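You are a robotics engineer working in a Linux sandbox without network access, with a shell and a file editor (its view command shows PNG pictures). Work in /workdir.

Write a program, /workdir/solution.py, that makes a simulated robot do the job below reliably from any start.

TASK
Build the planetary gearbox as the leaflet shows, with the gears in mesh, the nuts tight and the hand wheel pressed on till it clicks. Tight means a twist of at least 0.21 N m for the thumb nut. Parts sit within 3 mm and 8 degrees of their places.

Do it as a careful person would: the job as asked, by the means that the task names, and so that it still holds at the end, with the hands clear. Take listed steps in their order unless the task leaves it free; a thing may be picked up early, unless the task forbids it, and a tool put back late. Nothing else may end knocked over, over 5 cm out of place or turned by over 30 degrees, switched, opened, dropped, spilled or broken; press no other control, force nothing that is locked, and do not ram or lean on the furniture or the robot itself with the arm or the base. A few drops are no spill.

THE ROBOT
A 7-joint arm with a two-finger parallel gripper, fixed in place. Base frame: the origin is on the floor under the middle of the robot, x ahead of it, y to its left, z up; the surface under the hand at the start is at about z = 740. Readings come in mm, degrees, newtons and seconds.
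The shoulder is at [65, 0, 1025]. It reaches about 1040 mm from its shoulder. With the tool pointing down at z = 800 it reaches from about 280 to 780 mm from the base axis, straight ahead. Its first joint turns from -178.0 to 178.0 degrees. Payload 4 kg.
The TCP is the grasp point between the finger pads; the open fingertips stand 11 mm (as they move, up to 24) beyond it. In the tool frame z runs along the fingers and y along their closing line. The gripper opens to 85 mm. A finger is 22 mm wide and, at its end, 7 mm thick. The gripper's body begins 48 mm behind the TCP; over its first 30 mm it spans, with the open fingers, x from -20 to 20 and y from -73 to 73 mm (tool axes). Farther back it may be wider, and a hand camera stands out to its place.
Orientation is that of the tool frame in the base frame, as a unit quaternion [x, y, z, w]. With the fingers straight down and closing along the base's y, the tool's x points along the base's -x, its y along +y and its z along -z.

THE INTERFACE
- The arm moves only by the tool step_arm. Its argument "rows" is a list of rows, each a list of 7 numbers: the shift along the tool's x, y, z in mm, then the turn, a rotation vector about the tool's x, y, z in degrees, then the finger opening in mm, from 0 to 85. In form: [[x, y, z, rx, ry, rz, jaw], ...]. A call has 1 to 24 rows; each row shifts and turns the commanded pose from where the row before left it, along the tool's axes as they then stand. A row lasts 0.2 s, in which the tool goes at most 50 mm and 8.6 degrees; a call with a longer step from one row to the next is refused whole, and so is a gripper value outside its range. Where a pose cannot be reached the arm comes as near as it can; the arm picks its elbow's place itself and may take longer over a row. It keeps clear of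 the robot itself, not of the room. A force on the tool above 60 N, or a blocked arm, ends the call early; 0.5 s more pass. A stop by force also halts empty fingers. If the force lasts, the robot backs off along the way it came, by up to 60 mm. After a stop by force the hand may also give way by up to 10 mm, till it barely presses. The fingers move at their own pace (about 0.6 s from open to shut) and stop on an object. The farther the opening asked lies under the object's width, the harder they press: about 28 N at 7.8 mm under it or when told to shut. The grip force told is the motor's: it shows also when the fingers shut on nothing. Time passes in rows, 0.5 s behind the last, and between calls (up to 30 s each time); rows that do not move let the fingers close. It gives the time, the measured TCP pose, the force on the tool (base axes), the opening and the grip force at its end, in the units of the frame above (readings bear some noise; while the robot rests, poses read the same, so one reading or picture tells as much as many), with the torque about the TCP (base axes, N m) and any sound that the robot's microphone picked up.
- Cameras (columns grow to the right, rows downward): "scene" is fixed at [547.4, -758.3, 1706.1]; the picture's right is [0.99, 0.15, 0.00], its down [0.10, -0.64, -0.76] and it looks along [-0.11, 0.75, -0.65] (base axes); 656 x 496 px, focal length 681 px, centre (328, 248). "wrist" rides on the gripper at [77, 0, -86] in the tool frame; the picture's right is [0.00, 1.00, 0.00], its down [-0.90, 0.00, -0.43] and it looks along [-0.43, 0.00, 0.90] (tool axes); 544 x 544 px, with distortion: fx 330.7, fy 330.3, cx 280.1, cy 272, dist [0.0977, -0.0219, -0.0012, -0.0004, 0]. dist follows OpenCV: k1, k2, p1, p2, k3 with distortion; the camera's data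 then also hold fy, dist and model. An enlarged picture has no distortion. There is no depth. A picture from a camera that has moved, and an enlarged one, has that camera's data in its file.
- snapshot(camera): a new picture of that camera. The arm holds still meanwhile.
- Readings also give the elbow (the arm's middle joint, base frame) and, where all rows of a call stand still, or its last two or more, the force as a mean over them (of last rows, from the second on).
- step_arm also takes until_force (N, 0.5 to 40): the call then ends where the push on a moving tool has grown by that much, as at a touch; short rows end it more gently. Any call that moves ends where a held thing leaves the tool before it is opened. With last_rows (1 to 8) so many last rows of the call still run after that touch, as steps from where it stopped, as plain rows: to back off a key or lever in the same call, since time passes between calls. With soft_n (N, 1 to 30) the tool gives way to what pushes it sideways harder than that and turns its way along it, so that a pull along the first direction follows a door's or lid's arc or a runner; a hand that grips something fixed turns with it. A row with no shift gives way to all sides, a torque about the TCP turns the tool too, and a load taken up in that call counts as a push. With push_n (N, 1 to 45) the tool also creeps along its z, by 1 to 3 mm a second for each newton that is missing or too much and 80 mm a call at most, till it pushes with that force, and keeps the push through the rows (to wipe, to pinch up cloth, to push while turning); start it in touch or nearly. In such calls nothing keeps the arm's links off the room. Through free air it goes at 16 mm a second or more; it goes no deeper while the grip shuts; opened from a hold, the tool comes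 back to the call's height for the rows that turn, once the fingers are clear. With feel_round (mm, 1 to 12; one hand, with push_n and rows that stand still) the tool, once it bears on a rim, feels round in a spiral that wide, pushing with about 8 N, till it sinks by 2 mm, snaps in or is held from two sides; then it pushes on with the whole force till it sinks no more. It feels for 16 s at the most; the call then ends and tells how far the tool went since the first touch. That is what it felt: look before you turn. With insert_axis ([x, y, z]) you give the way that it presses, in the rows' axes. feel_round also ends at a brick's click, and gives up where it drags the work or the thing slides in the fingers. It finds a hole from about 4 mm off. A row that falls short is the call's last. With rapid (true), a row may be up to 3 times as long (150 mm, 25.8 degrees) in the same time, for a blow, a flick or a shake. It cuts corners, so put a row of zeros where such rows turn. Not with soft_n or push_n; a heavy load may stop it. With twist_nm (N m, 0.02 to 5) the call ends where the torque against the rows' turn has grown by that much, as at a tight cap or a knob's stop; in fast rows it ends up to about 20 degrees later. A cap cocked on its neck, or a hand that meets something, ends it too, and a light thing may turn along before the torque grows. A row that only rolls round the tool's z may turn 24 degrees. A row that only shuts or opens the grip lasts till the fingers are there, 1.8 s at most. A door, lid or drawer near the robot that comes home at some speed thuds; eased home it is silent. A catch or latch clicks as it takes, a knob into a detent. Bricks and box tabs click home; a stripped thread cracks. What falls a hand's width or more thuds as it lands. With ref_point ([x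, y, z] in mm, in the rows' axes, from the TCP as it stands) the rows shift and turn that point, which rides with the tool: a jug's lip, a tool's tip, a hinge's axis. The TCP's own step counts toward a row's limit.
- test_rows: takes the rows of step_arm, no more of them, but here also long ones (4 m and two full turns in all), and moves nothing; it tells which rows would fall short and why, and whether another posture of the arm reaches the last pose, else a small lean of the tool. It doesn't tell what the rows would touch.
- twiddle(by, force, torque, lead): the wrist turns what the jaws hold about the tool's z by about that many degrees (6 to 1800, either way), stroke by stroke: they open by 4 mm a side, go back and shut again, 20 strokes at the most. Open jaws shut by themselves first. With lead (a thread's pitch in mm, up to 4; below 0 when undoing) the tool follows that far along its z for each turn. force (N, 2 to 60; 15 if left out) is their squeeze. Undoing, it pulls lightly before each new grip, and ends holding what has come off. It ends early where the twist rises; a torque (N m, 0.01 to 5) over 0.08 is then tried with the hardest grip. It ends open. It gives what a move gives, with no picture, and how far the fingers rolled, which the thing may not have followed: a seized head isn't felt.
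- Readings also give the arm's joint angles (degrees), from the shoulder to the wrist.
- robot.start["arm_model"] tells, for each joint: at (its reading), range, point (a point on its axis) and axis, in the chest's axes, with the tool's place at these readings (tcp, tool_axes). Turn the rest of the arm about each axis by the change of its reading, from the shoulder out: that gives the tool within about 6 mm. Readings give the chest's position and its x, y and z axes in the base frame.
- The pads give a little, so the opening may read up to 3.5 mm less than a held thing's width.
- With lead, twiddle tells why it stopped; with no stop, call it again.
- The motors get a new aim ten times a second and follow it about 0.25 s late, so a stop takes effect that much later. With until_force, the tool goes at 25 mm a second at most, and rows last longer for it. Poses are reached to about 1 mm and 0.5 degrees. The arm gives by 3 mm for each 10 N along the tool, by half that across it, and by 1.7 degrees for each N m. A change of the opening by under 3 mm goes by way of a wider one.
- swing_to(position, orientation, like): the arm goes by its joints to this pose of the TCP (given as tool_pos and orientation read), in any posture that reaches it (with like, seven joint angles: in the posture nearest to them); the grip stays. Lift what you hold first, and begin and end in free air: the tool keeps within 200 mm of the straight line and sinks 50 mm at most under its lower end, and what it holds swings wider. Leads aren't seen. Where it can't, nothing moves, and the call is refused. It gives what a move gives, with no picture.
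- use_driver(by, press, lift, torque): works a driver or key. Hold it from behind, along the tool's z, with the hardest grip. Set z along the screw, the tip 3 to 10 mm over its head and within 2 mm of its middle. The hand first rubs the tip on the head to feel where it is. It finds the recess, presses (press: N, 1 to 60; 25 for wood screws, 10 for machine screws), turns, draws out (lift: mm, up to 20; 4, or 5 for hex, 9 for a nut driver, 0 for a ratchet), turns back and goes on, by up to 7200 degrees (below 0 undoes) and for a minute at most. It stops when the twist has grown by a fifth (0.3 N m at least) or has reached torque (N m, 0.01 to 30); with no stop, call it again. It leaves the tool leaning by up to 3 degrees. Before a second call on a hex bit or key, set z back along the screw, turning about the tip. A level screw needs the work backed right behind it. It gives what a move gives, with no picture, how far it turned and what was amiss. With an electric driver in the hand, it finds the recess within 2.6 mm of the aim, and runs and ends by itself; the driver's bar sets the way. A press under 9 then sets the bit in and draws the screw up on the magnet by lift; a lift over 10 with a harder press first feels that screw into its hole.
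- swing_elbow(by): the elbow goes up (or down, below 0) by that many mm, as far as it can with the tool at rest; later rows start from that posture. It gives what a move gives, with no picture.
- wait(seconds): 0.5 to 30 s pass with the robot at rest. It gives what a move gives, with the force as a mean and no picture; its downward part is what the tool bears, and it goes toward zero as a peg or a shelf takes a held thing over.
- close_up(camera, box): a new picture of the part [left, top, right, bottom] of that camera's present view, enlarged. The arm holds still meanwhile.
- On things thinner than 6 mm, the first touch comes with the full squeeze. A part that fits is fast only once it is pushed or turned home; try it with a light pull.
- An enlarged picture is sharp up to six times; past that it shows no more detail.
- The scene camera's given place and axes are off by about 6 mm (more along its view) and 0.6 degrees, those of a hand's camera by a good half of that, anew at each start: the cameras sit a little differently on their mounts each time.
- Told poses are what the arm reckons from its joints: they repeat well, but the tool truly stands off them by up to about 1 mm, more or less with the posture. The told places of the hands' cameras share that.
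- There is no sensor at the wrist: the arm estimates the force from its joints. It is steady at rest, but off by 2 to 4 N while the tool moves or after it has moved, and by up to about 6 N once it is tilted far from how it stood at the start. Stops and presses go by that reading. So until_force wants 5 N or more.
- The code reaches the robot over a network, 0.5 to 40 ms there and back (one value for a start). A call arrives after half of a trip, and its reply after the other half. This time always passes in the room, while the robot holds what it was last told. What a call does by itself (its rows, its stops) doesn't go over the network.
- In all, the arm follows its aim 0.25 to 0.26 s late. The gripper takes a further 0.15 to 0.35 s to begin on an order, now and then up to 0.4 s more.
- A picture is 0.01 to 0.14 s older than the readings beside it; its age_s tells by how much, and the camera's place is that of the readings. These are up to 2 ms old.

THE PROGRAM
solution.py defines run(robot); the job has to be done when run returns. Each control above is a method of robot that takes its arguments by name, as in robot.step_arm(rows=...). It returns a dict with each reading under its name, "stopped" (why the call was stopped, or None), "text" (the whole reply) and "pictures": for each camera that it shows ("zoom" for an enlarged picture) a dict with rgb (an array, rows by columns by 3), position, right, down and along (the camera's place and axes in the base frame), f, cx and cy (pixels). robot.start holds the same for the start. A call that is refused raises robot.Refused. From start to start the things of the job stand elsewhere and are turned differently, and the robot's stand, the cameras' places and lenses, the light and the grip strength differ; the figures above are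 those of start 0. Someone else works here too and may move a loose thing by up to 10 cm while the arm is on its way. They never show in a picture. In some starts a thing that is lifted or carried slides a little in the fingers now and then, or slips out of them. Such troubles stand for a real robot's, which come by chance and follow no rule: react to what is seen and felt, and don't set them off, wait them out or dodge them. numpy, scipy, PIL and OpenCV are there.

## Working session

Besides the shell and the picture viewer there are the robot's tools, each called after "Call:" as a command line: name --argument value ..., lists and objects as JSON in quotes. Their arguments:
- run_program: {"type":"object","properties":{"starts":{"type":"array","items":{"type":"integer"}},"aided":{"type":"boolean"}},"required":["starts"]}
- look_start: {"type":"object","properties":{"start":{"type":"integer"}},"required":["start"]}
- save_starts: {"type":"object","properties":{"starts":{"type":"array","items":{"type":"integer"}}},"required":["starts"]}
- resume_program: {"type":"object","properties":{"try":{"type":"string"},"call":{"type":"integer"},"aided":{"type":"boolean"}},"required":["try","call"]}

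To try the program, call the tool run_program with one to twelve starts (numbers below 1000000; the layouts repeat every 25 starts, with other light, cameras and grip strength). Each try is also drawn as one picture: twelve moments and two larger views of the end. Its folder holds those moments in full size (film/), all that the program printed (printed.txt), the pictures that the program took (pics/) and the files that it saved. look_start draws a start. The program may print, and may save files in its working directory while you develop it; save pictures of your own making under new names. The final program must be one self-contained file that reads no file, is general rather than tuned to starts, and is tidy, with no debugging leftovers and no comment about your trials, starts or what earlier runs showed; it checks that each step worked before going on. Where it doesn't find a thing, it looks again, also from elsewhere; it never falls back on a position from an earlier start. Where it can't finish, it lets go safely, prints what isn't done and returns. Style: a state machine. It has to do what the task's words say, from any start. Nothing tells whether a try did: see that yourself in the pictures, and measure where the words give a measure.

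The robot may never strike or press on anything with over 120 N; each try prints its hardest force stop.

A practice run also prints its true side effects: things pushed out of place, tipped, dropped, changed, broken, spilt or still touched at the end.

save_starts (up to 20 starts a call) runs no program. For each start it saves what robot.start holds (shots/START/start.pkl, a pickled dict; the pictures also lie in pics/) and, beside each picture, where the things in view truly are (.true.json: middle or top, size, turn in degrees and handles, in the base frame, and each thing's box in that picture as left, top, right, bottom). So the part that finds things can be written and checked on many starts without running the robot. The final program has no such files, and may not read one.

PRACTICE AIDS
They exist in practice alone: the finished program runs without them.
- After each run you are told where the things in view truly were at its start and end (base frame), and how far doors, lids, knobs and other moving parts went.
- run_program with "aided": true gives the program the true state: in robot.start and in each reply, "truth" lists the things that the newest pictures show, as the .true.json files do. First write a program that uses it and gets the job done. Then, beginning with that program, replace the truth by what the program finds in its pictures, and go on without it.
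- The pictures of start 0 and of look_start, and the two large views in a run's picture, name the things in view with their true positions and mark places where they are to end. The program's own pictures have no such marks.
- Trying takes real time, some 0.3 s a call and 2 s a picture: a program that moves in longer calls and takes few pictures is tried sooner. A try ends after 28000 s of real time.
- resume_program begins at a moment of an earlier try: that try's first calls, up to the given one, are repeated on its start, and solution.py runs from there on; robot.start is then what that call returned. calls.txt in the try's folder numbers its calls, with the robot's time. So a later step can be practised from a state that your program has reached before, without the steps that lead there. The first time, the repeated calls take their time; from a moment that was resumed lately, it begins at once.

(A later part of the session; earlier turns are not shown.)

Call:
run_program --starts '[312,313,314,315,316,317,318,319,320,321,322,323]'

```text
start 312: the program ran to its end; ended at 1474 s after 715 calls; force stops 0; side effects: none; picture: runs/047_start312/film.png
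truly, at the start (base frame, mm): planet carrier middle [106.0, 560.0, 759.0], turned -156.0 degrees; ring gear middle [225.0, 675.0, 748.0], turned -35.0 degrees; sun gear middle [37.0, 697.0, 773.0], turned 38.0 degrees; bearing bridge middle [509.0, 294.0, 744.0], turned -39.0 degrees; planet gear middle [-138.0, 709.0, 755.0], turned -67.0 degrees; planet bush middle [175.0, 503.0, 755.0], turned 45.0 degrees; spacer middle [508.0, 147.0, 750.0], turned 38.0 degrees; planet gear middle [116.0, 860.0, 755.0], turned -170.0 degrees; planet bush middle [446.0, 217.0, 755.0], turned -118.0 degrees; spacer middle [424.0, 153.0, 750.0], turned -49.0 degrees; planet gear middle [-54.0, 620.0, 755.0], turned 17.0 degrees; planet bush middle [541.0, 61.0, 755.0], turned -159.0 degrees; spacer middle [355.0, 200.0, 750.0], turned -88.0 degrees; thumb nut middle [335.0, 253.0, 747.0], turned -37.0 degrees; thumb nut middle [754.0, 355.0, 747.0], turned -29.0 degrees; thumb nut middle [613.0, 185.0, 747.0], turned -61.0 degrees
truly, at the end (base frame, mm): planet carrier middle [349.0, 479.0, 771.0], turned -166.0 degrees; ring gear middle [340.0, 481.0, 769.0], turned -45.0 degrees; sun gear middle [346.0, 488.0, 795.0], turned -64.0 degrees; bearing bridge middle [333.0, 475.0, 802.0], turned -45.0 degrees; planet gear middle [312.0, 498.0, 776.0], turned -163.0 degrees; planet bush middle [312.0, 498.0, 776.0], turned -60.0 degrees; planet gear middle [373.0, 513.0, 776.0], turned 167.0 degrees; planet bush middle [356.0, 453.0, 776.0], turned -68.0 degrees; spacer middle [328.0, 560.0, 787.0], turned -61.0 degrees; planet gear middle [355.0, 453.0, 776.0], turned -13.0 degrees; planet bush middle [373.0, 513.0, 776.0], turned -89.0 degrees; spacer middle [295.0, 436.0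, 787.0], turned -71.0 degrees; thumb nut middle [294.0, 436.0, 813.0], turned -46.0 degrees; thumb nut middle [327.0, 559.0, 813.0], turned -147.0 degrees; thumb nut middle [418.0, 469.0, 813.0], turned 63.0 degrees; hand wheel middle [347.0, 488.0, 827.0], turned -125.0 degrees
the gearbox is built

start 313: the program ran to its end; ended at 1479 s after 685 calls; force stops 0; side effects: none; picture: runs/047_start313/film.png
truly, at the start (base frame, mm): planet carrier middle [178.0, 495.0, 759.0], turned 120.0 degrees; ring gear middle [319.0, 685.0, 748.0], turned 29.0 degrees; sun gear middle [133.0, 729.0, 773.0], turned -120.0 degrees; bearing bridge middle [589.0, 340.0, 744.0], turned -72.0 degrees; planet gear middle [-94.0, 693.0, 755.0], turned -151.0 degrees; planet bush middle [531.0, 532.0, 755.0], turned 129.0 degrees; spacer middle [529.0, 19.0, 750.0], turned 169.0 degrees; planet gear middle [116.0, 813.0, 755.0], turned -138.0 degrees; planet bush middle [297.0, 290.0, 755.0], turned -99.0 degrees; spacer middle [314.0, 338.0, 750.0], turned 105.0 degrees; planet gear middle [58.0, 524.0, 755.0], turned -79.0 degrees; planet bush middle [717.0, 183.0, 755.0], turned -43.0 degrees; spacer middle [707.0, 46.0, 750.0], turned -108.0 degrees; thumb nut middle [219.0, 366.0, 747.0], turned 10.0 degrees; thumb nut middle [519.0, 85.0, 747.0], turned -131.0 degrees; thumb nut middle [311.0, 239.0, 747.0], turned -70.0 degrees
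truly, at the end (base frame, mm): planet carrier middle [384.0, 444.0, 771.0], turned -164.0 degrees; ring gear middle [375.0, 446.0, 769.0], turned -45.0 degrees; sun gear middle [382.0, 453.0, 795.0], turned -116.0 degrees; bearing bridge middle [369.0, 440.0, 802.0], turned -45.0 degrees; planet gear middle [346.0, 461.0, 776.0], turned 103.0 degrees; planet bush middle [406.0, 478.0, 776.0], turned 153.0 degrees; planet gear middle [407.0, 478.0, 776.0], turned -167.0 degrees; planet bush middle [346.0, 461.0, 776.0], turned -142.0 degrees; spacer middle [329.0, 400.0, 787.0], turned -175.0 degrees; planet gear middle [391.0, 418.0, 776.0], turned -78.0 degrees; planet bush middle [391.0, 418.0, 776.0], turned 21.0 degrees; spacer middle [453.0, 434.0, 787.0], turned -43.0 degrees; thumb nut middle [362.0, 524.0, 813.0], turned -157.0 degrees; thumb nut middle [453.0, 434.0, 813.0], turned -14.0 degrees; thumb nut middle [329.0, 400.0, 813.0], turned -89.0 degrees; hand wheel middle [381.0, 452.0, 827.0], turned 24.0 degrees
the gearbox is built

start 314: the program ran to its end; ended at 1538 s after 737 calls; force stops 0; side effects: none; picture: runs/047_start314/film.png
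truly, at the start (base frame, mm): planet carrier middle [270.0, 442.0, 759.0], turned -66.0 degrees; ring gear middle [298.0, 789.0, 748.0], turned 138.0 degrees; sun gear middle [234.0, 557.0, 773.0], turned -167.0 degrees; bearing bridge middle [576.0, 354.0, 744.0], turned -127.0 degrees; planet gear middle [189.0, 677.0, 755.0], turned 32.0 degrees; planet bush middle [503.0, 193.0, 755.0], turned 130.0 degrees; spacer middle [421.0, 285.0, 750.0], turned -135.0 degrees; planet gear middle [76.0, 741.0, 755.0], turned -126.0 degrees; planet bush middle [355.0, 366.0, 755.0], turned 57.0 degrees; spacer middle [374.0, 335.0, 750.0], turned 129.0 degrees; planet gear middle [-16.0, 697.0, 755.0], turned -126.0 degrees; planet bush middle [521.0, 539.0, 755.0], turned -30.0 degrees; spacer middle [773.0, 451.0, 750.0], turned -116.0 degrees; thumb nut middle [512.0, 125.0, 747.0], turned 42.0 degrees; thumb nut middle [450.0, 185.0, 747.0], turned 161.0 degrees; thumb nut middle [715.0, 239.0, 747.0], turned -69.0 degrees
truly, at the end (base frame, mm): planet carrier middle [388.0, 530.0, 771.0], turned -44.0 degrees; ring gear middle [391.0, 521.0, 769.0], turned 75.0 degrees; sun gear middle [382.0, 524.0, 795.0], turned -146.0 degrees; bearing bridge middle [377.0, 542.0, 802.0], turned -165.0 degrees; planet gear middle [407.0, 549.0, 776.0], turned 14.0 degrees; planet bush middle [392.0, 489.0, 776.0], turned -162.0 degrees; planet gear middle [347.0, 533.0, 776.0], turned 163.0 degrees; planet bush middle [347.0, 533.0, 776.0], turned 0.0 degrees; spacer middle [330.0, 471.0, 787.0], turned -139.0 degrees; planet gear middle [392.0, 489.0, 776.0], turned -137.0 degrees; spacer middle [454.0, 504.0, 787.0], turned -64.0 degrees; thumb nut middle [363.0, 595.0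, 813.0], turned -79.0 degrees; thumb nut middle [330.0, 471.0, 813.0], turned 169.0 degrees; thumb nut middle [453.0, 504.0, 813.0], turned 63.0 degrees; hand wheel middle [382.0, 523.0, 827.0], turned -112.0 degrees
planet gear: slipped from the fingers
hand wheel: slipped from the fingers
the gearbox is built

start 315: the program ran to its end; ended at 1340 s after 583 calls; force stops 0; side effects: none; picture: runs/047_start315/film.png
truly, at the start (base frame, mm): planet carrier middle [155.0, 370.0, 759.0], turned -132.0 degrees; ring gear middle [106.0, 549.0, 748.0], turned 39.0 degrees; sun gear middle [36.0, 709.0, 773.0], turned 114.0 degrees; bearing bridge middle [471.0, 316.0, 744.0], turned -37.0 degrees; planet gear middle [-124.0, 717.0, 755.0], turned 170.0 degrees; planet bush middle [231.0, 306.0, 755.0], turned 16.0 degrees; spacer middle [540.0, 201.0, 750.0], turned -65.0 degrees; planet gear middle [-23.0, 603.0, 755.0], turned -83.0 degrees; planet bush middle [392.0, 123.0, 755.0], turned 88.0 degrees; spacer middle [521.0, 116.0, 750.0], turned 3.0 degrees; planet gear middle [-24.0, 493.0, 755.0], turned 26.0 degrees; planet bush middle [567.0, 405.0, 755.0], turned -83.0 degrees; spacer middle [571.0, 135.0, 750.0], turned -12.0 degrees; thumb nut middle [599.0, 227.0, 747.0], turned -136.0 degrees; thumb nut middle [243.0, 220.0, 747.0], turned 75.0 degrees; thumb nut middle [676.0, 268.0, 747.0], turned -178.0 degrees
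truly, at the end (base frame, mm): planet carrier middle [317.0, 459.0, 771.0], turned -44.0 degrees; ring gear middle [320.0, 450.0, 769.0], turned 75.0 degrees; sun gear middle [311.0, 453.0, 795.0], turned 93.0 degrees; bearing bridge middle [298.0, 440.0, 802.0], turned -45.0 degrees; planet gear middle [336.0, 478.0, 776.0], turned 134.0 degrees; planet bush middle [276.0, 461.0, 776.0], turned -33.0 degrees; planet gear middle [276.0, 461.0, 776.0], turned -166.0 degrees; planet bush middle [320.0, 418.0, 776.0], turned 159.0 degrees; spacer middle [259.0, 401.0, 787.0], turned 44.0 degrees; planet gear middle [320.0, 419.0, 776.0], turned 13.0 degrees; planet bush middle [336.0, 478.0, 776.0], turned -87.0 degrees; spacer middle [292.0, 524.0, 787.0], turned -16.0 degrees; thumb nut middle [382.0, 434.0, 813.0], turned -22.0 degrees; thumb nut middle [259.0, 400.0, 813.0], turned 56.0 degrees; thumb nut middle [292.0, 524.0, 813.0], turned 58.0 degrees; hand wheel middle [311.0, 453.0, 827.0], turned -60.0 degrees
the gearbox is built

start 316: the program ran to its end; ended at 1453 s after 666 calls; force stops 0; side effects: none; picture: runs/047_start316/film.png
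truly, at the start (base frame, mm): planet carrier middle [101.0, 473.0, 759.0], turned -121.0 degrees; ring gear middle [212.0, 632.0, 748.0], turned 28.0 degrees; sun gear middle [429.0, 651.0, 773.0], turned -152.0 degrees; bearing bridge middle [621.0, 345.0, 744.0], turned 41.0 degrees; planet gear middle [22.0, 776.0, 755.0], turned -152.0 degrees; planet bush middle [282.0, 269.0, 755.0], turned -98.0 degrees; spacer middle [475.0, 157.0, 750.0], turned 57.0 degrees; planet gear middle [12.0, 583.0, 755.0], turned -133.0 degrees; planet bush middle [561.0, 140.0, 755.0], turned -41.0 degrees; spacer middle [298.0, 326.0, 750.0], turned -37.0 degrees; planet gear middle [268.0, 876.0, 755.0], turned -161.0 degrees; planet bush middle [631.0, 212.0, 755.0], turned -9.0 degrees; spacer middle [519.0, 178.0, 750.0], turned -144.0 degrees; thumb nut middle [575.0, 228.0, 747.0], turned -9.0 degrees; thumb nut middle [752.0, 321.0, 747.0], turned 146.0 degrees; thumb nut middle [654.0, 172.0, 747.0], turned -137.0 degrees
truly, at the end (base frame, mm): planet carrier middle [388.0, 459.0, 771.0], turned -45.0 degrees; ring gear middle [375.0, 446.0, 769.0], turned -45.0 degrees; sun gear middle [382.0, 453.0, 795.0], turned -152.0 degrees; bearing bridge middle [400.0, 448.0, 802.0], turned 75.0 degrees; planet gear middle [347.0, 463.0, 776.0], turned 135.0 degrees; planet bush middle [347.0, 462.0, 776.0], turned -122.0 degrees; spacer middle [363.0, 525.0, 787.0], turned 56.0 degrees; planet gear middle [391.0, 417.0, 776.0], turned -135.0 degrees; planet bush middle [391.0, 418.0, 776.0], turned 17.0 degrees; spacer middle [330.0, 400.0, 787.0], turned -33.0 degrees; planet gear middle [408.0, 478.0, 776.0], turned -165.0 degrees; planet bush middle [408.0, 478.0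, 776.0], turned 80.0 degrees; thumb nut middle [329.0, 400.0, 813.0], turned -21.0 degrees; thumb nut middle [362.0, 524.0, 813.0], turned 24.0 degrees; thumb nut middle [453.0, 434.0, 813.0], turned -23.0 degrees; hand wheel middle [382.0, 453.0, 827.0], turned -148.0 degrees
planet carrier: not under the hand
the gearbox is built

start 317: the program ran to its end; ended at 1515 s after 748 calls; force stops 0; side effects: none; picture: runs/047_start317/film.png
truly, at the start (base frame, mm): planet carrier middle [220.0, 398.0, 759.0], turned -69.0 degrees; ring gear middle [328.0, 520.0, 748.0], turned -148.0 degrees; sun gear middle [183.0, 636.0, 773.0], turned -136.0 degrees; bearing bridge middle [723.0, 251.0, 744.0], turned 136.0 degrees; planet gear middle [321.0, 273.0, 755.0], turned -111.0 degrees; planet bush middle [318.0, 366.0, 755.0], turned 79.0 degrees; spacer middle [688.0, 116.0, 750.0], turned 86.0 degrees; planet gear middle [117.0, 544.0, 755.0], turned -122.0 degrees; planet bush middle [627.0, 410.0, 755.0], turned 72.0 degrees; spacer middle [375.0, 224.0, 750.0], turned -84.0 degrees; planet gear middle [278.0, 668.0, 755.0], turned 153.0 degrees; planet bush middle [591.0, -23.0, 755.0], turned 124.0 degrees; spacer middle [485.0, 193.0, 750.0], turned -76.0 degrees; thumb nut middle [843.0, 127.0, 747.0], turned -85.0 degrees; thumb nut middle [611.0, 48.0, 747.0], turned -148.0 degrees; thumb nut middle [456.0, 73.0, 747.0], turned 132.0 degrees
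truly, at the end (base frame, mm): planet carrier middle [490.0, 338.0, 771.0], turned -164.0 degrees; ring gear middle [485.0, 356.0, 769.0], turned -165.0 degrees; sun gear middle [487.0, 347.0, 795.0], turned -175.0 degrees; bearing bridge middle [483.0, 364.0, 802.0], turned -165.0 degrees; planet gear middle [498.0, 312.0, 776.0], turned -77.0 degrees; planet bush middle [453.0, 355.0, 776.0], turned 74.0 degrees; spacer middle [559.0, 328.0, 787.0], turned 152.0 degrees; planet gear middle [452.0, 355.0, 776.0], turned 162.0 degrees; planet bush middle [512.0, 373.0, 776.0], turned 72.0 degrees; spacer middle [436.0, 295.0, 787.0], turned -72.0 degrees; planet gear middle [512.0, 372.0, 776.0], turned 102.0 degrees; planet bush middle [497.0, 312.0, 776.0], turned -166.0 degrees; thumb nut middle [559.0, 328.0, 813.0], turned 49.0 degrees; thumb nut middle [469.0, 418.0, 813.0], turned 113.0 degrees; thumb nut middle [435.0, 294.0, 813.0], turned -72.0 degrees; hand wheel middle [487.0, 347.0, 827.0], turned -56.0 degrees
the gearbox is built

start 318: the program ran to its end; ended at 1493 s after 702 calls; force stops 0; side effects: none; picture: runs/047_start318/film.png
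truly, at the start (base frame, mm): planet carrier middle [192.0, 531.0, 759.0], turned 146.0 degrees; ring gear middle [373.0, 629.0, 748.0], turned -121.0 degrees; sun gear middle [251.0, 808.0, 773.0], turned 110.0 degrees; bearing bridge middle [618.0, 277.0, 744.0], turned 118.0 degrees; planet gear middle [178.0, 408.0, 755.0], turned -79.0 degrees; planet bush middle [698.0, 68.0, 755.0], turned 66.0 degrees; spacer middle [579.0, 18.0, 750.0], turned -163.0 degrees; planet gear middle [132.0, 804.0, 755.0], turned 104.0 degrees; planet bush middle [547.0, 497.0, 755.0], turned 115.0 degrees; spacer middle [507.0, 191.0, 750.0], turned 104.0 degrees; planet gear middle [8.0, 653.0, 755.0], turned -34.0 degrees; planet bush middle [748.0, 214.0, 755.0], turned 126.0 degrees; spacer middle [411.0, 169.0, 750.0], turned -22.0 degrees; thumb nut middle [481.0, 118.0, 747.0], turned -167.0 degrees; thumb nut middle [786.0, 324.0, 747.0], turned 148.0 degrees; thumb nut middle [632.0, 65.0, 747.0], turned -35.0 degrees
truly, at the end (base frame, mm): planet carrier middle [443.0, 384.0, 771.0], turned 76.0 degrees; ring gear middle [449.0, 391.0, 769.0], turned -165.0 degrees; sun gear middle [452.0, 382.0, 795.0], turned 65.0 degrees; bearing bridge middle [448.0, 400.0, 802.0], turned -165.0 degrees; planet gear middle [462.0, 348.0, 776.0], turned -77.0 degrees; planet bush middle [462.0, 348.0, 776.0], turned 134.0 degrees; spacer middle [524.0, 363.0, 787.0], turned -94.0 degrees; planet gear middle [476.0, 407.0, 776.0], turned 43.0 degrees; planet bush middle [477.0, 408.0, 776.0], turned 103.0 degrees; planet gear middle [417.0, 391.0, 776.0], turned -137.0 degrees; planet bush middle [417.0, 391.0, 776.0], turned 111.0 degrees; spacer middle [401.0, 330.0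, 787.0], turned -1.0 degrees; thumb nut middle [400.0, 330.0, 813.0], turned -161.0 degrees; thumb nut middle [433.0, 453.0, 813.0], turned 21.0 degrees; thumb nut middle [524.0, 363.0, 813.0], turned 91.0 degrees; hand wheel middle [452.0, 382.0, 827.0], turned 129.0 degrees
the gearbox is built

start 319: the program ran to its end; ended at 1400 s after 652 calls; force stops 0; side effects: none; picture: runs/047_start319/film.png
truly, at the start (base frame, mm): planet carrier middle [130.0, 437.0, 759.0], turned -64.0 degrees; ring gear middle [42.0, 713.0, 748.0], turned -100.0 degrees; sun gear middle [89.0, 538.0, 773.0], turned -58.0 degrees; bearing bridge middle [520.0, 284.0, 744.0], turned 30.0 degrees; planet gear middle [-28.0, 535.0, 755.0], turned 23.0 degrees; planet bush middle [399.0, 603.0, 755.0], turned -116.0 degrees; spacer middle [425.0, 108.0, 750.0], turned 89.0 degrees; planet gear middle [300.0, 586.0, 755.0], turned 56.0 degrees; planet bush middle [445.0, 141.0, 755.0], turned -167.0 degrees; spacer middle [426.0, 190.0, 750.0], turned 147.0 degrees; planet gear middle [216.0, 514.0, 755.0], turned -151.0 degrees; planet bush middle [318.0, 293.0, 755.0], turned 149.0 degrees; spacer middle [487.0, 45.0, 750.0], turned 66.0 degrees; thumb nut middle [590.0, 47.0, 747.0], turned 170.0 degrees; thumb nut middle [657.0, 225.0, 747.0], turned 111.0 degrees; thumb nut middle [335.0, 229.0, 747.0], turned -29.0 degrees
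truly, at the end (base frame, mm): planet carrier middle [353.0, 424.0, 771.0], turned -45.0 degrees; ring gear middle [344.0, 427.0, 769.0], turned -165.0 degrees; sun gear middle [347.0, 417.0, 795.0], turned -31.0 degrees; bearing bridge middle [365.0, 413.0, 802.0], turned 75.0 degrees; planet gear middle [356.0, 383.0, 776.0], turned 16.0 degrees; planet bush middle [372.0, 443.0, 776.0], turned -144.0 degrees; spacer middle [294.0, 365.0, 787.0], turned 128.0 degrees; planet gear middle [372.0, 443.0, 776.0], turned 46.0 degrees; planet bush middle [356.0, 383.0, 776.0], turned -113.0 degrees; planet gear middle [312.0, 427.0, 776.0], turned 135.0 degrees; planet bush middle [312.0, 427.0, 776.0], turned 126.0 degrees; spacer middle [418.0, 398.0, 787.0], turned 132.0 degrees; thumb nut middle [327.0, 489.0, 813.0], turned 79.0 degrees; thumb nut middle [418.0, 398.0, 813.0], turned -148.0 degrees; thumb nut middle [294.0, 365.0, 813.0], turned -46.0 degrees; hand wheel middle [347.0, 418.0, 827.0], turned -178.0 degrees
the gearbox is built

start 320: the program ran to its end; ended at 1673 s after 850 calls; force stops 0; side effects: none; picture: runs/047_start320/film.png
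truly, at the start (base frame, mm): planet carrier middle [205.0, 468.0, 759.0], turned -17.0 degrees; ring gear middle [241.0, 654.0, 748.0], turned -52.0 degrees; sun gear middle [159.0, 796.0, 773.0], turned -179.0 degrees; bearing bridge middle [574.0, 248.0, 744.0], turned 46.0 degrees; planet gear middle [-33.0, 666.0, 755.0], turned 178.0 degrees; planet bush middle [551.0, 458.0, 755.0], turned -72.0 degrees; spacer middle [294.0, 292.0, 750.0], turned -178.0 degrees; planet gear middle [76.0, 754.0, 755.0], turned -15.0 degrees; planet bush middle [534.0, 539.0, 755.0], turned 85.0 degrees; spacer middle [814.0, 242.0, 750.0], turned 35.0 degrees; planet gear middle [62.0, 517.0, 755.0], turned 49.0 degrees; planet bush middle [664.0, 155.0, 755.0], turned 43.0 degrees; spacer middle [743.0, 207.0, 750.0], turned 37.0 degrees; thumb nut middle [802.0, 108.0, 747.0], turned -69.0 degrees; thumb nut middle [675.0, 33.0, 747.0], turned -86.0 degrees; thumb nut middle [622.0, 102.0, 747.0], turned 108.0 degrees
truly, at the end (base frame, mm): planet carrier middle [373.0, 456.0, 771.0], turned 74.0 degrees; ring gear middle [375.0, 446.0, 769.0], turned -45.0 degrees; sun gear middle [382.0, 453.0, 795.0], turned 176.0 degrees; bearing bridge middle [400.0, 448.0, 802.0], turned 75.0 degrees; planet gear middle [347.0, 463.0, 776.0], turned 77.0 degrees; planet bush middle [347.0, 463.0, 776.0], turned -91.0 degrees; spacer middle [330.0, 401.0, 787.0], turned -175.0 degrees; planet gear middle [407.0, 478.0, 776.0], turned -43.0 degrees; planet bush middle [408.0, 478.0, 776.0], turned 102.0 degrees; spacer middle [363.0, 525.0, 787.0], turned 39.0 degrees; planet gear middle [391.0, 418.0, 776.0], turned 47.0 degrees; planet bush middle [391.0, 418.0, 776.0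], turned 105.0 degrees; thumb nut middle [453.0, 434.0, 813.0], turned 57.0 degrees; thumb nut middle [329.0, 400.0, 813.0], turned -56.0 degrees; thumb nut middle [362.0, 524.0, 813.0], turned 4.0 degrees; hand wheel middle [382.0, 453.0, 827.0], turned -34.0 degrees
the gearbox is built

start 321: the program ran to its end; ended at 1356 s after 605 calls; force stops 0; side effects: none; picture: runs/047_start321/film.png
truly, at the start (base frame, mm): planet carrier middle [179.0, 431.0, 759.0], turned -112.0 degrees; ring gear middle [367.0, 625.0, 748.0], turned 141.0 degrees; sun gear middle [573.0, 502.0, 773.0], turned -179.0 degrees; bearing bridge middle [666.0, 312.0, 744.0], turned -58.0 degrees; planet gear middle [224.0, 807.0, 755.0], turned -113.0 degrees; planet bush middle [271.0, 405.0, 755.0], turned -9.0 degrees; spacer middle [257.0, 327.0, 750.0], turned 25.0 degrees; planet gear middle [197.0, 701.0, 755.0], turned -160.0 degrees; planet bush middle [468.0, 223.0, 755.0], turned -31.0 degrees; spacer middle [634.0, 188.0, 750.0], turned -61.0 degrees; planet gear middle [83.0, 657.0, 755.0], turned -117.0 degrees; planet bush middle [747.0, 18.0, 755.0], turned -136.0 degrees; spacer middle [443.0, 191.0, 750.0], turned 90.0 degrees; thumb nut middle [675.0, 54.0, 747.0], turned 64.0 degrees; thumb nut middle [644.0, 6.0, 747.0], turned -79.0 degrees; thumb nut middle [544.0, 78.0, 747.0], turned 149.0 degrees
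truly, at the end (base frame, mm): planet carrier middle [455.0, 373.0, 771.0], turned -166.0 degrees; ring gear middle [462.0, 380.0, 769.0], turned 75.0 degrees; sun gear middle [452.0, 382.0, 795.0], turned 145.0 degrees; bearing bridge middle [440.0, 369.0, 802.0], turned -45.0 degrees; planet gear middle [478.0, 406.0, 776.0], turned -162.0 degrees; planet bush middle [418.0, 392.0, 776.0], turned -57.0 degrees; spacer middle [434.0, 454.0, 787.0], turned -8.0 degrees; planet gear middle [461.0, 347.0, 776.0], turned -163.0 degrees; planet bush middle [461.0, 347.0, 776.0], turned -53.0 degrees; planet gear middle [418.0, 392.0, 776.0], turned 167.0 degrees; planet bush middle [478.0, 407.0, 776.0], turned -96.0 degrees; spacer middle [400.0, 330.0, 787.0], turned 102.0 degrees; thumb nut middle [524.0, 363.0, 813.0], turned -173.0 degrees; thumb nut middle [433.0, 453.0, 813.0], turned -165.0 degrees; thumb nut middle [400.0, 330.0, 813.0], turned 152.0 degrees; hand wheel middle [452.0, 382.0, 826.0], turned -34.0 degrees
sun gear: slipped from the fingers
the gearbox is built

start 322: the program ran to its end; ended at 1339 s after 598 calls; force stops 0; side effects: none; picture: runs/047_start322/film.png
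truly, at the start (base frame, mm): planet carrier middle [488.0, 630.0, 759.0], turned -113.0 degrees; ring gear middle [642.0, 414.0, 748.0], turned -176.0 degrees; sun gear middle [303.0, 462.0, 773.0], turned 154.0 degrees; bearing bridge middle [661.0, -85.0, 744.0], turned 90.0 degrees; planet gear middle [605.0, 538.0, 755.0], turned -85.0 degrees; planet bush middle [351.0, -96.0, 755.0], turned 29.0 degrees; spacer middle [372.0, -291.0, 750.0], turned -1.0 degrees; planet gear middle [463.0, 454.0, 755.0], turned -89.0 degrees; planet bush middle [458.0, 36.0, 755.0], turned 112.0 degrees; spacer middle [395.0, 187.0, 750.0], turned 157.0 degrees; planet gear middle [507.0, 391.0, 755.0], turned 175.0 degrees; planet bush middle [400.0, 145.0, 755.0], turned -139.0 degrees; spacer middle [364.0, 279.0, 750.0], turned -38.0 degrees; thumb nut middle [554.0, 35.0, 747.0], turned 68.0 degrees; thumb nut middle [604.0, 42.0, 747.0], turned -167.0 degrees; thumb nut middle [690.0, -229.0, 747.0], turned -97.0 degrees
truly, at the end (base frame, mm): planet carrier middle [549.0, 200.0, 771.0], turned -89.0 degrees; ring gear middle [545.0, 208.0, 769.0], turned 150.0 degrees; sun gear middle [540.0, 200.0, 795.0], turned 108.0 degrees; bearing bridge middle [550.0, 216.0, 802.0], turned 150.0 degrees; planet gear middle [577.0, 200.0, 776.0], turned -121.0 degrees; planet bush middle [523.0, 169.0, 776.0], turned 90.0 degrees; planet gear middle [523.0, 168.0, 776.0], turned -91.0 degrees; planet bush middle [577.0, 200.0, 776.0], turned 164.0 degrees; spacer middle [467.0, 200.0, 787.0], turned 130.0 degrees; planet gear middle [522.0, 231.0, 776.0], turned 89.0 degrees; planet bush middle [522.0, 231.0, 776.0], turned 141.0 degrees; spacer middle [577.0, 264.0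, 787.0], turned -103.0 degrees; thumb nut middle [466.0, 200.0, 813.0], turned 28.0 degrees; thumb nut middle [577.0, 136.0, 813.0], turned -80.0 degrees; thumb nut middle [577.0, 264.0, 813.0], turned -44.0 degrees; hand wheel middle [540.0, 200.0, 826.0], turned -161.0 degrees
the gearbox is built

start 323: the program ran to its end; ended at 1454 s after 670 calls; force stops 0; side effects: none; picture: runs/047_start323/film.png
truly, at the start (base frame, mm): planet carrier middle [469.0, 489.0, 759.0], turned 0.0 degrees; ring gear middle [626.0, 508.0, 748.0], turned -99.0 degrees; sun gear middle [581.0, 706.0, 773.0], turned 28.0 degrees; bearing bridge middle [681.0, 66.0, 744.0], turned -161.0 degrees; planet gear middle [661.0, 643.0, 755.0], turned -171.0 degrees; planet bush middle [552.0, -88.0, 755.0], turned -23.0 degrees; spacer middle [502.0, -56.0, 750.0], turned -84.0 degrees; planet gear middle [425.0, 766.0, 755.0], turned 158.0 degrees; planet bush middle [478.0, -256.0, 755.0], turned 51.0 degrees; spacer middle [468.0, 130.0, 750.0], turned 78.0 degrees; planet gear middle [460.0, 632.0, 755.0], turned 150.0 degrees; planet bush middle [442.0, -53.0, 755.0], turned 37.0 degrees; spacer middle [474.0, 63.0, 750.0], turned -144.0 degrees; thumb nut middle [692.0, -81.0, 747.0], turned 150.0 degrees; thumb nut middle [361.0, 60.0, 747.0], turned 47.0 degrees; thumb nut middle [705.0, -195.0, 747.0], turned -124.0 degrees
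truly, at the end (base frame, mm): planet carrier middle [585.0, 258.0, 771.0], turned 30.0 degrees; ring gear middle [594.0, 258.0, 769.0], turned 150.0 degrees; sun gear middle [590.0, 250.0, 795.0], turned 15.0 degrees; bearing bridge middle [600.0, 266.0, 802.0], turned 150.0 degrees; planet gear middle [625.0, 250.0, 776.0], turned 180.0 degrees; planet bush middle [625.0, 250.0, 776.0], turned 49.0 degrees; planet gear middle [572.0, 281.0, 776.0], turned 60.0 degrees; planet bush middle [572.0, 218.0, 776.0], turned 135.0 degrees; spacer middle [516.0, 250.0, 787.0], turned 64.0 degrees; planet gear middle [572.0, 218.0, 776.0], turned 150.0 degrees; planet bush middle [572.0, 281.0, 776.0], turned 19.0 degrees; spacer middle [627.0, 314.0, 787.0], turned 179.0 degrees; thumb nut middle [627.0, 314.0, 813.0], turned 179.0 degrees; thumb nut middle [516.0, 250.0, 813.0], turned 6.0 degrees; thumb nut middle [627.0, 186.0, 813.0], turned -22.0 degrees; hand wheel middle [590.0, 250.0, 827.0], turned -23.0 degrees
planet gear: slipped from the fingers
the gearbox is built
```

```bash
cd /workdir; python3 - <<'EOF'
import cv2,glob,numpy as np
ims=[]
for r in sorted(glob.glob('runs/047_*')):
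    a=cv2.resize(cv2.imread(r+'/film.png')[600:1000,760:1160],(260,260),interpolation=cv2.INTER_AREA); cv2.putText(a,r[-3:],(5,250),0,0.6,(255,255,255),2); ims.append(a)
cv2.imwrite('tmp/a.png',np.vstack([np.hstack(ims[i:i+4]) for i in (0,4,8)]))
EOF
md5sum solution.py runs/047_start312/solution.py; ls -d runs/00[1-5]*; tail -n2 runs/002*/printed.txt | cut -c1-200; wc -l runs/002*/calls.txt
```

```text
5ad4f530f413490b313698fbc87d8477  solution.py
5ad4f530f413490b313698fbc87d8477  runs/047_start312/solution.py
runs/002_start0
runs/003_start0
runs/004_start0
runs/005_start0
4.96 times; it has an f, cx and cy of its own (496, 656, 3)
4.10 times; it has an f, cx and cy of its own (496, 656, 3)
6 runs/002_start0/calls.txt
```

View /workdir/tmp/a.png

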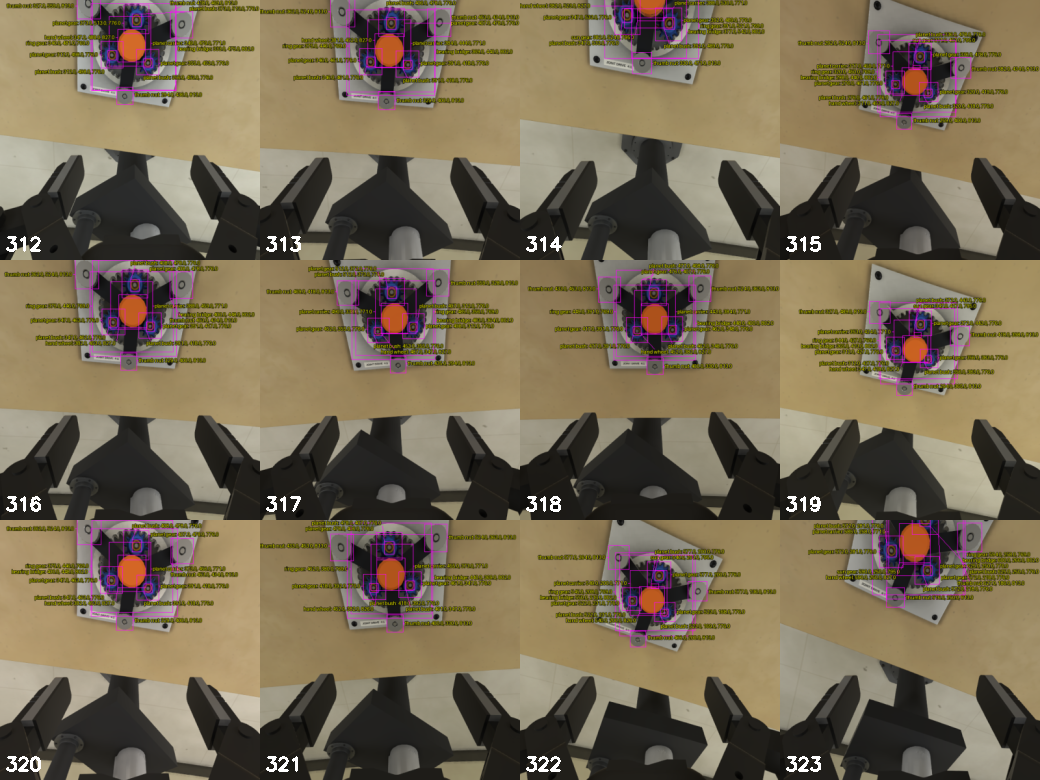

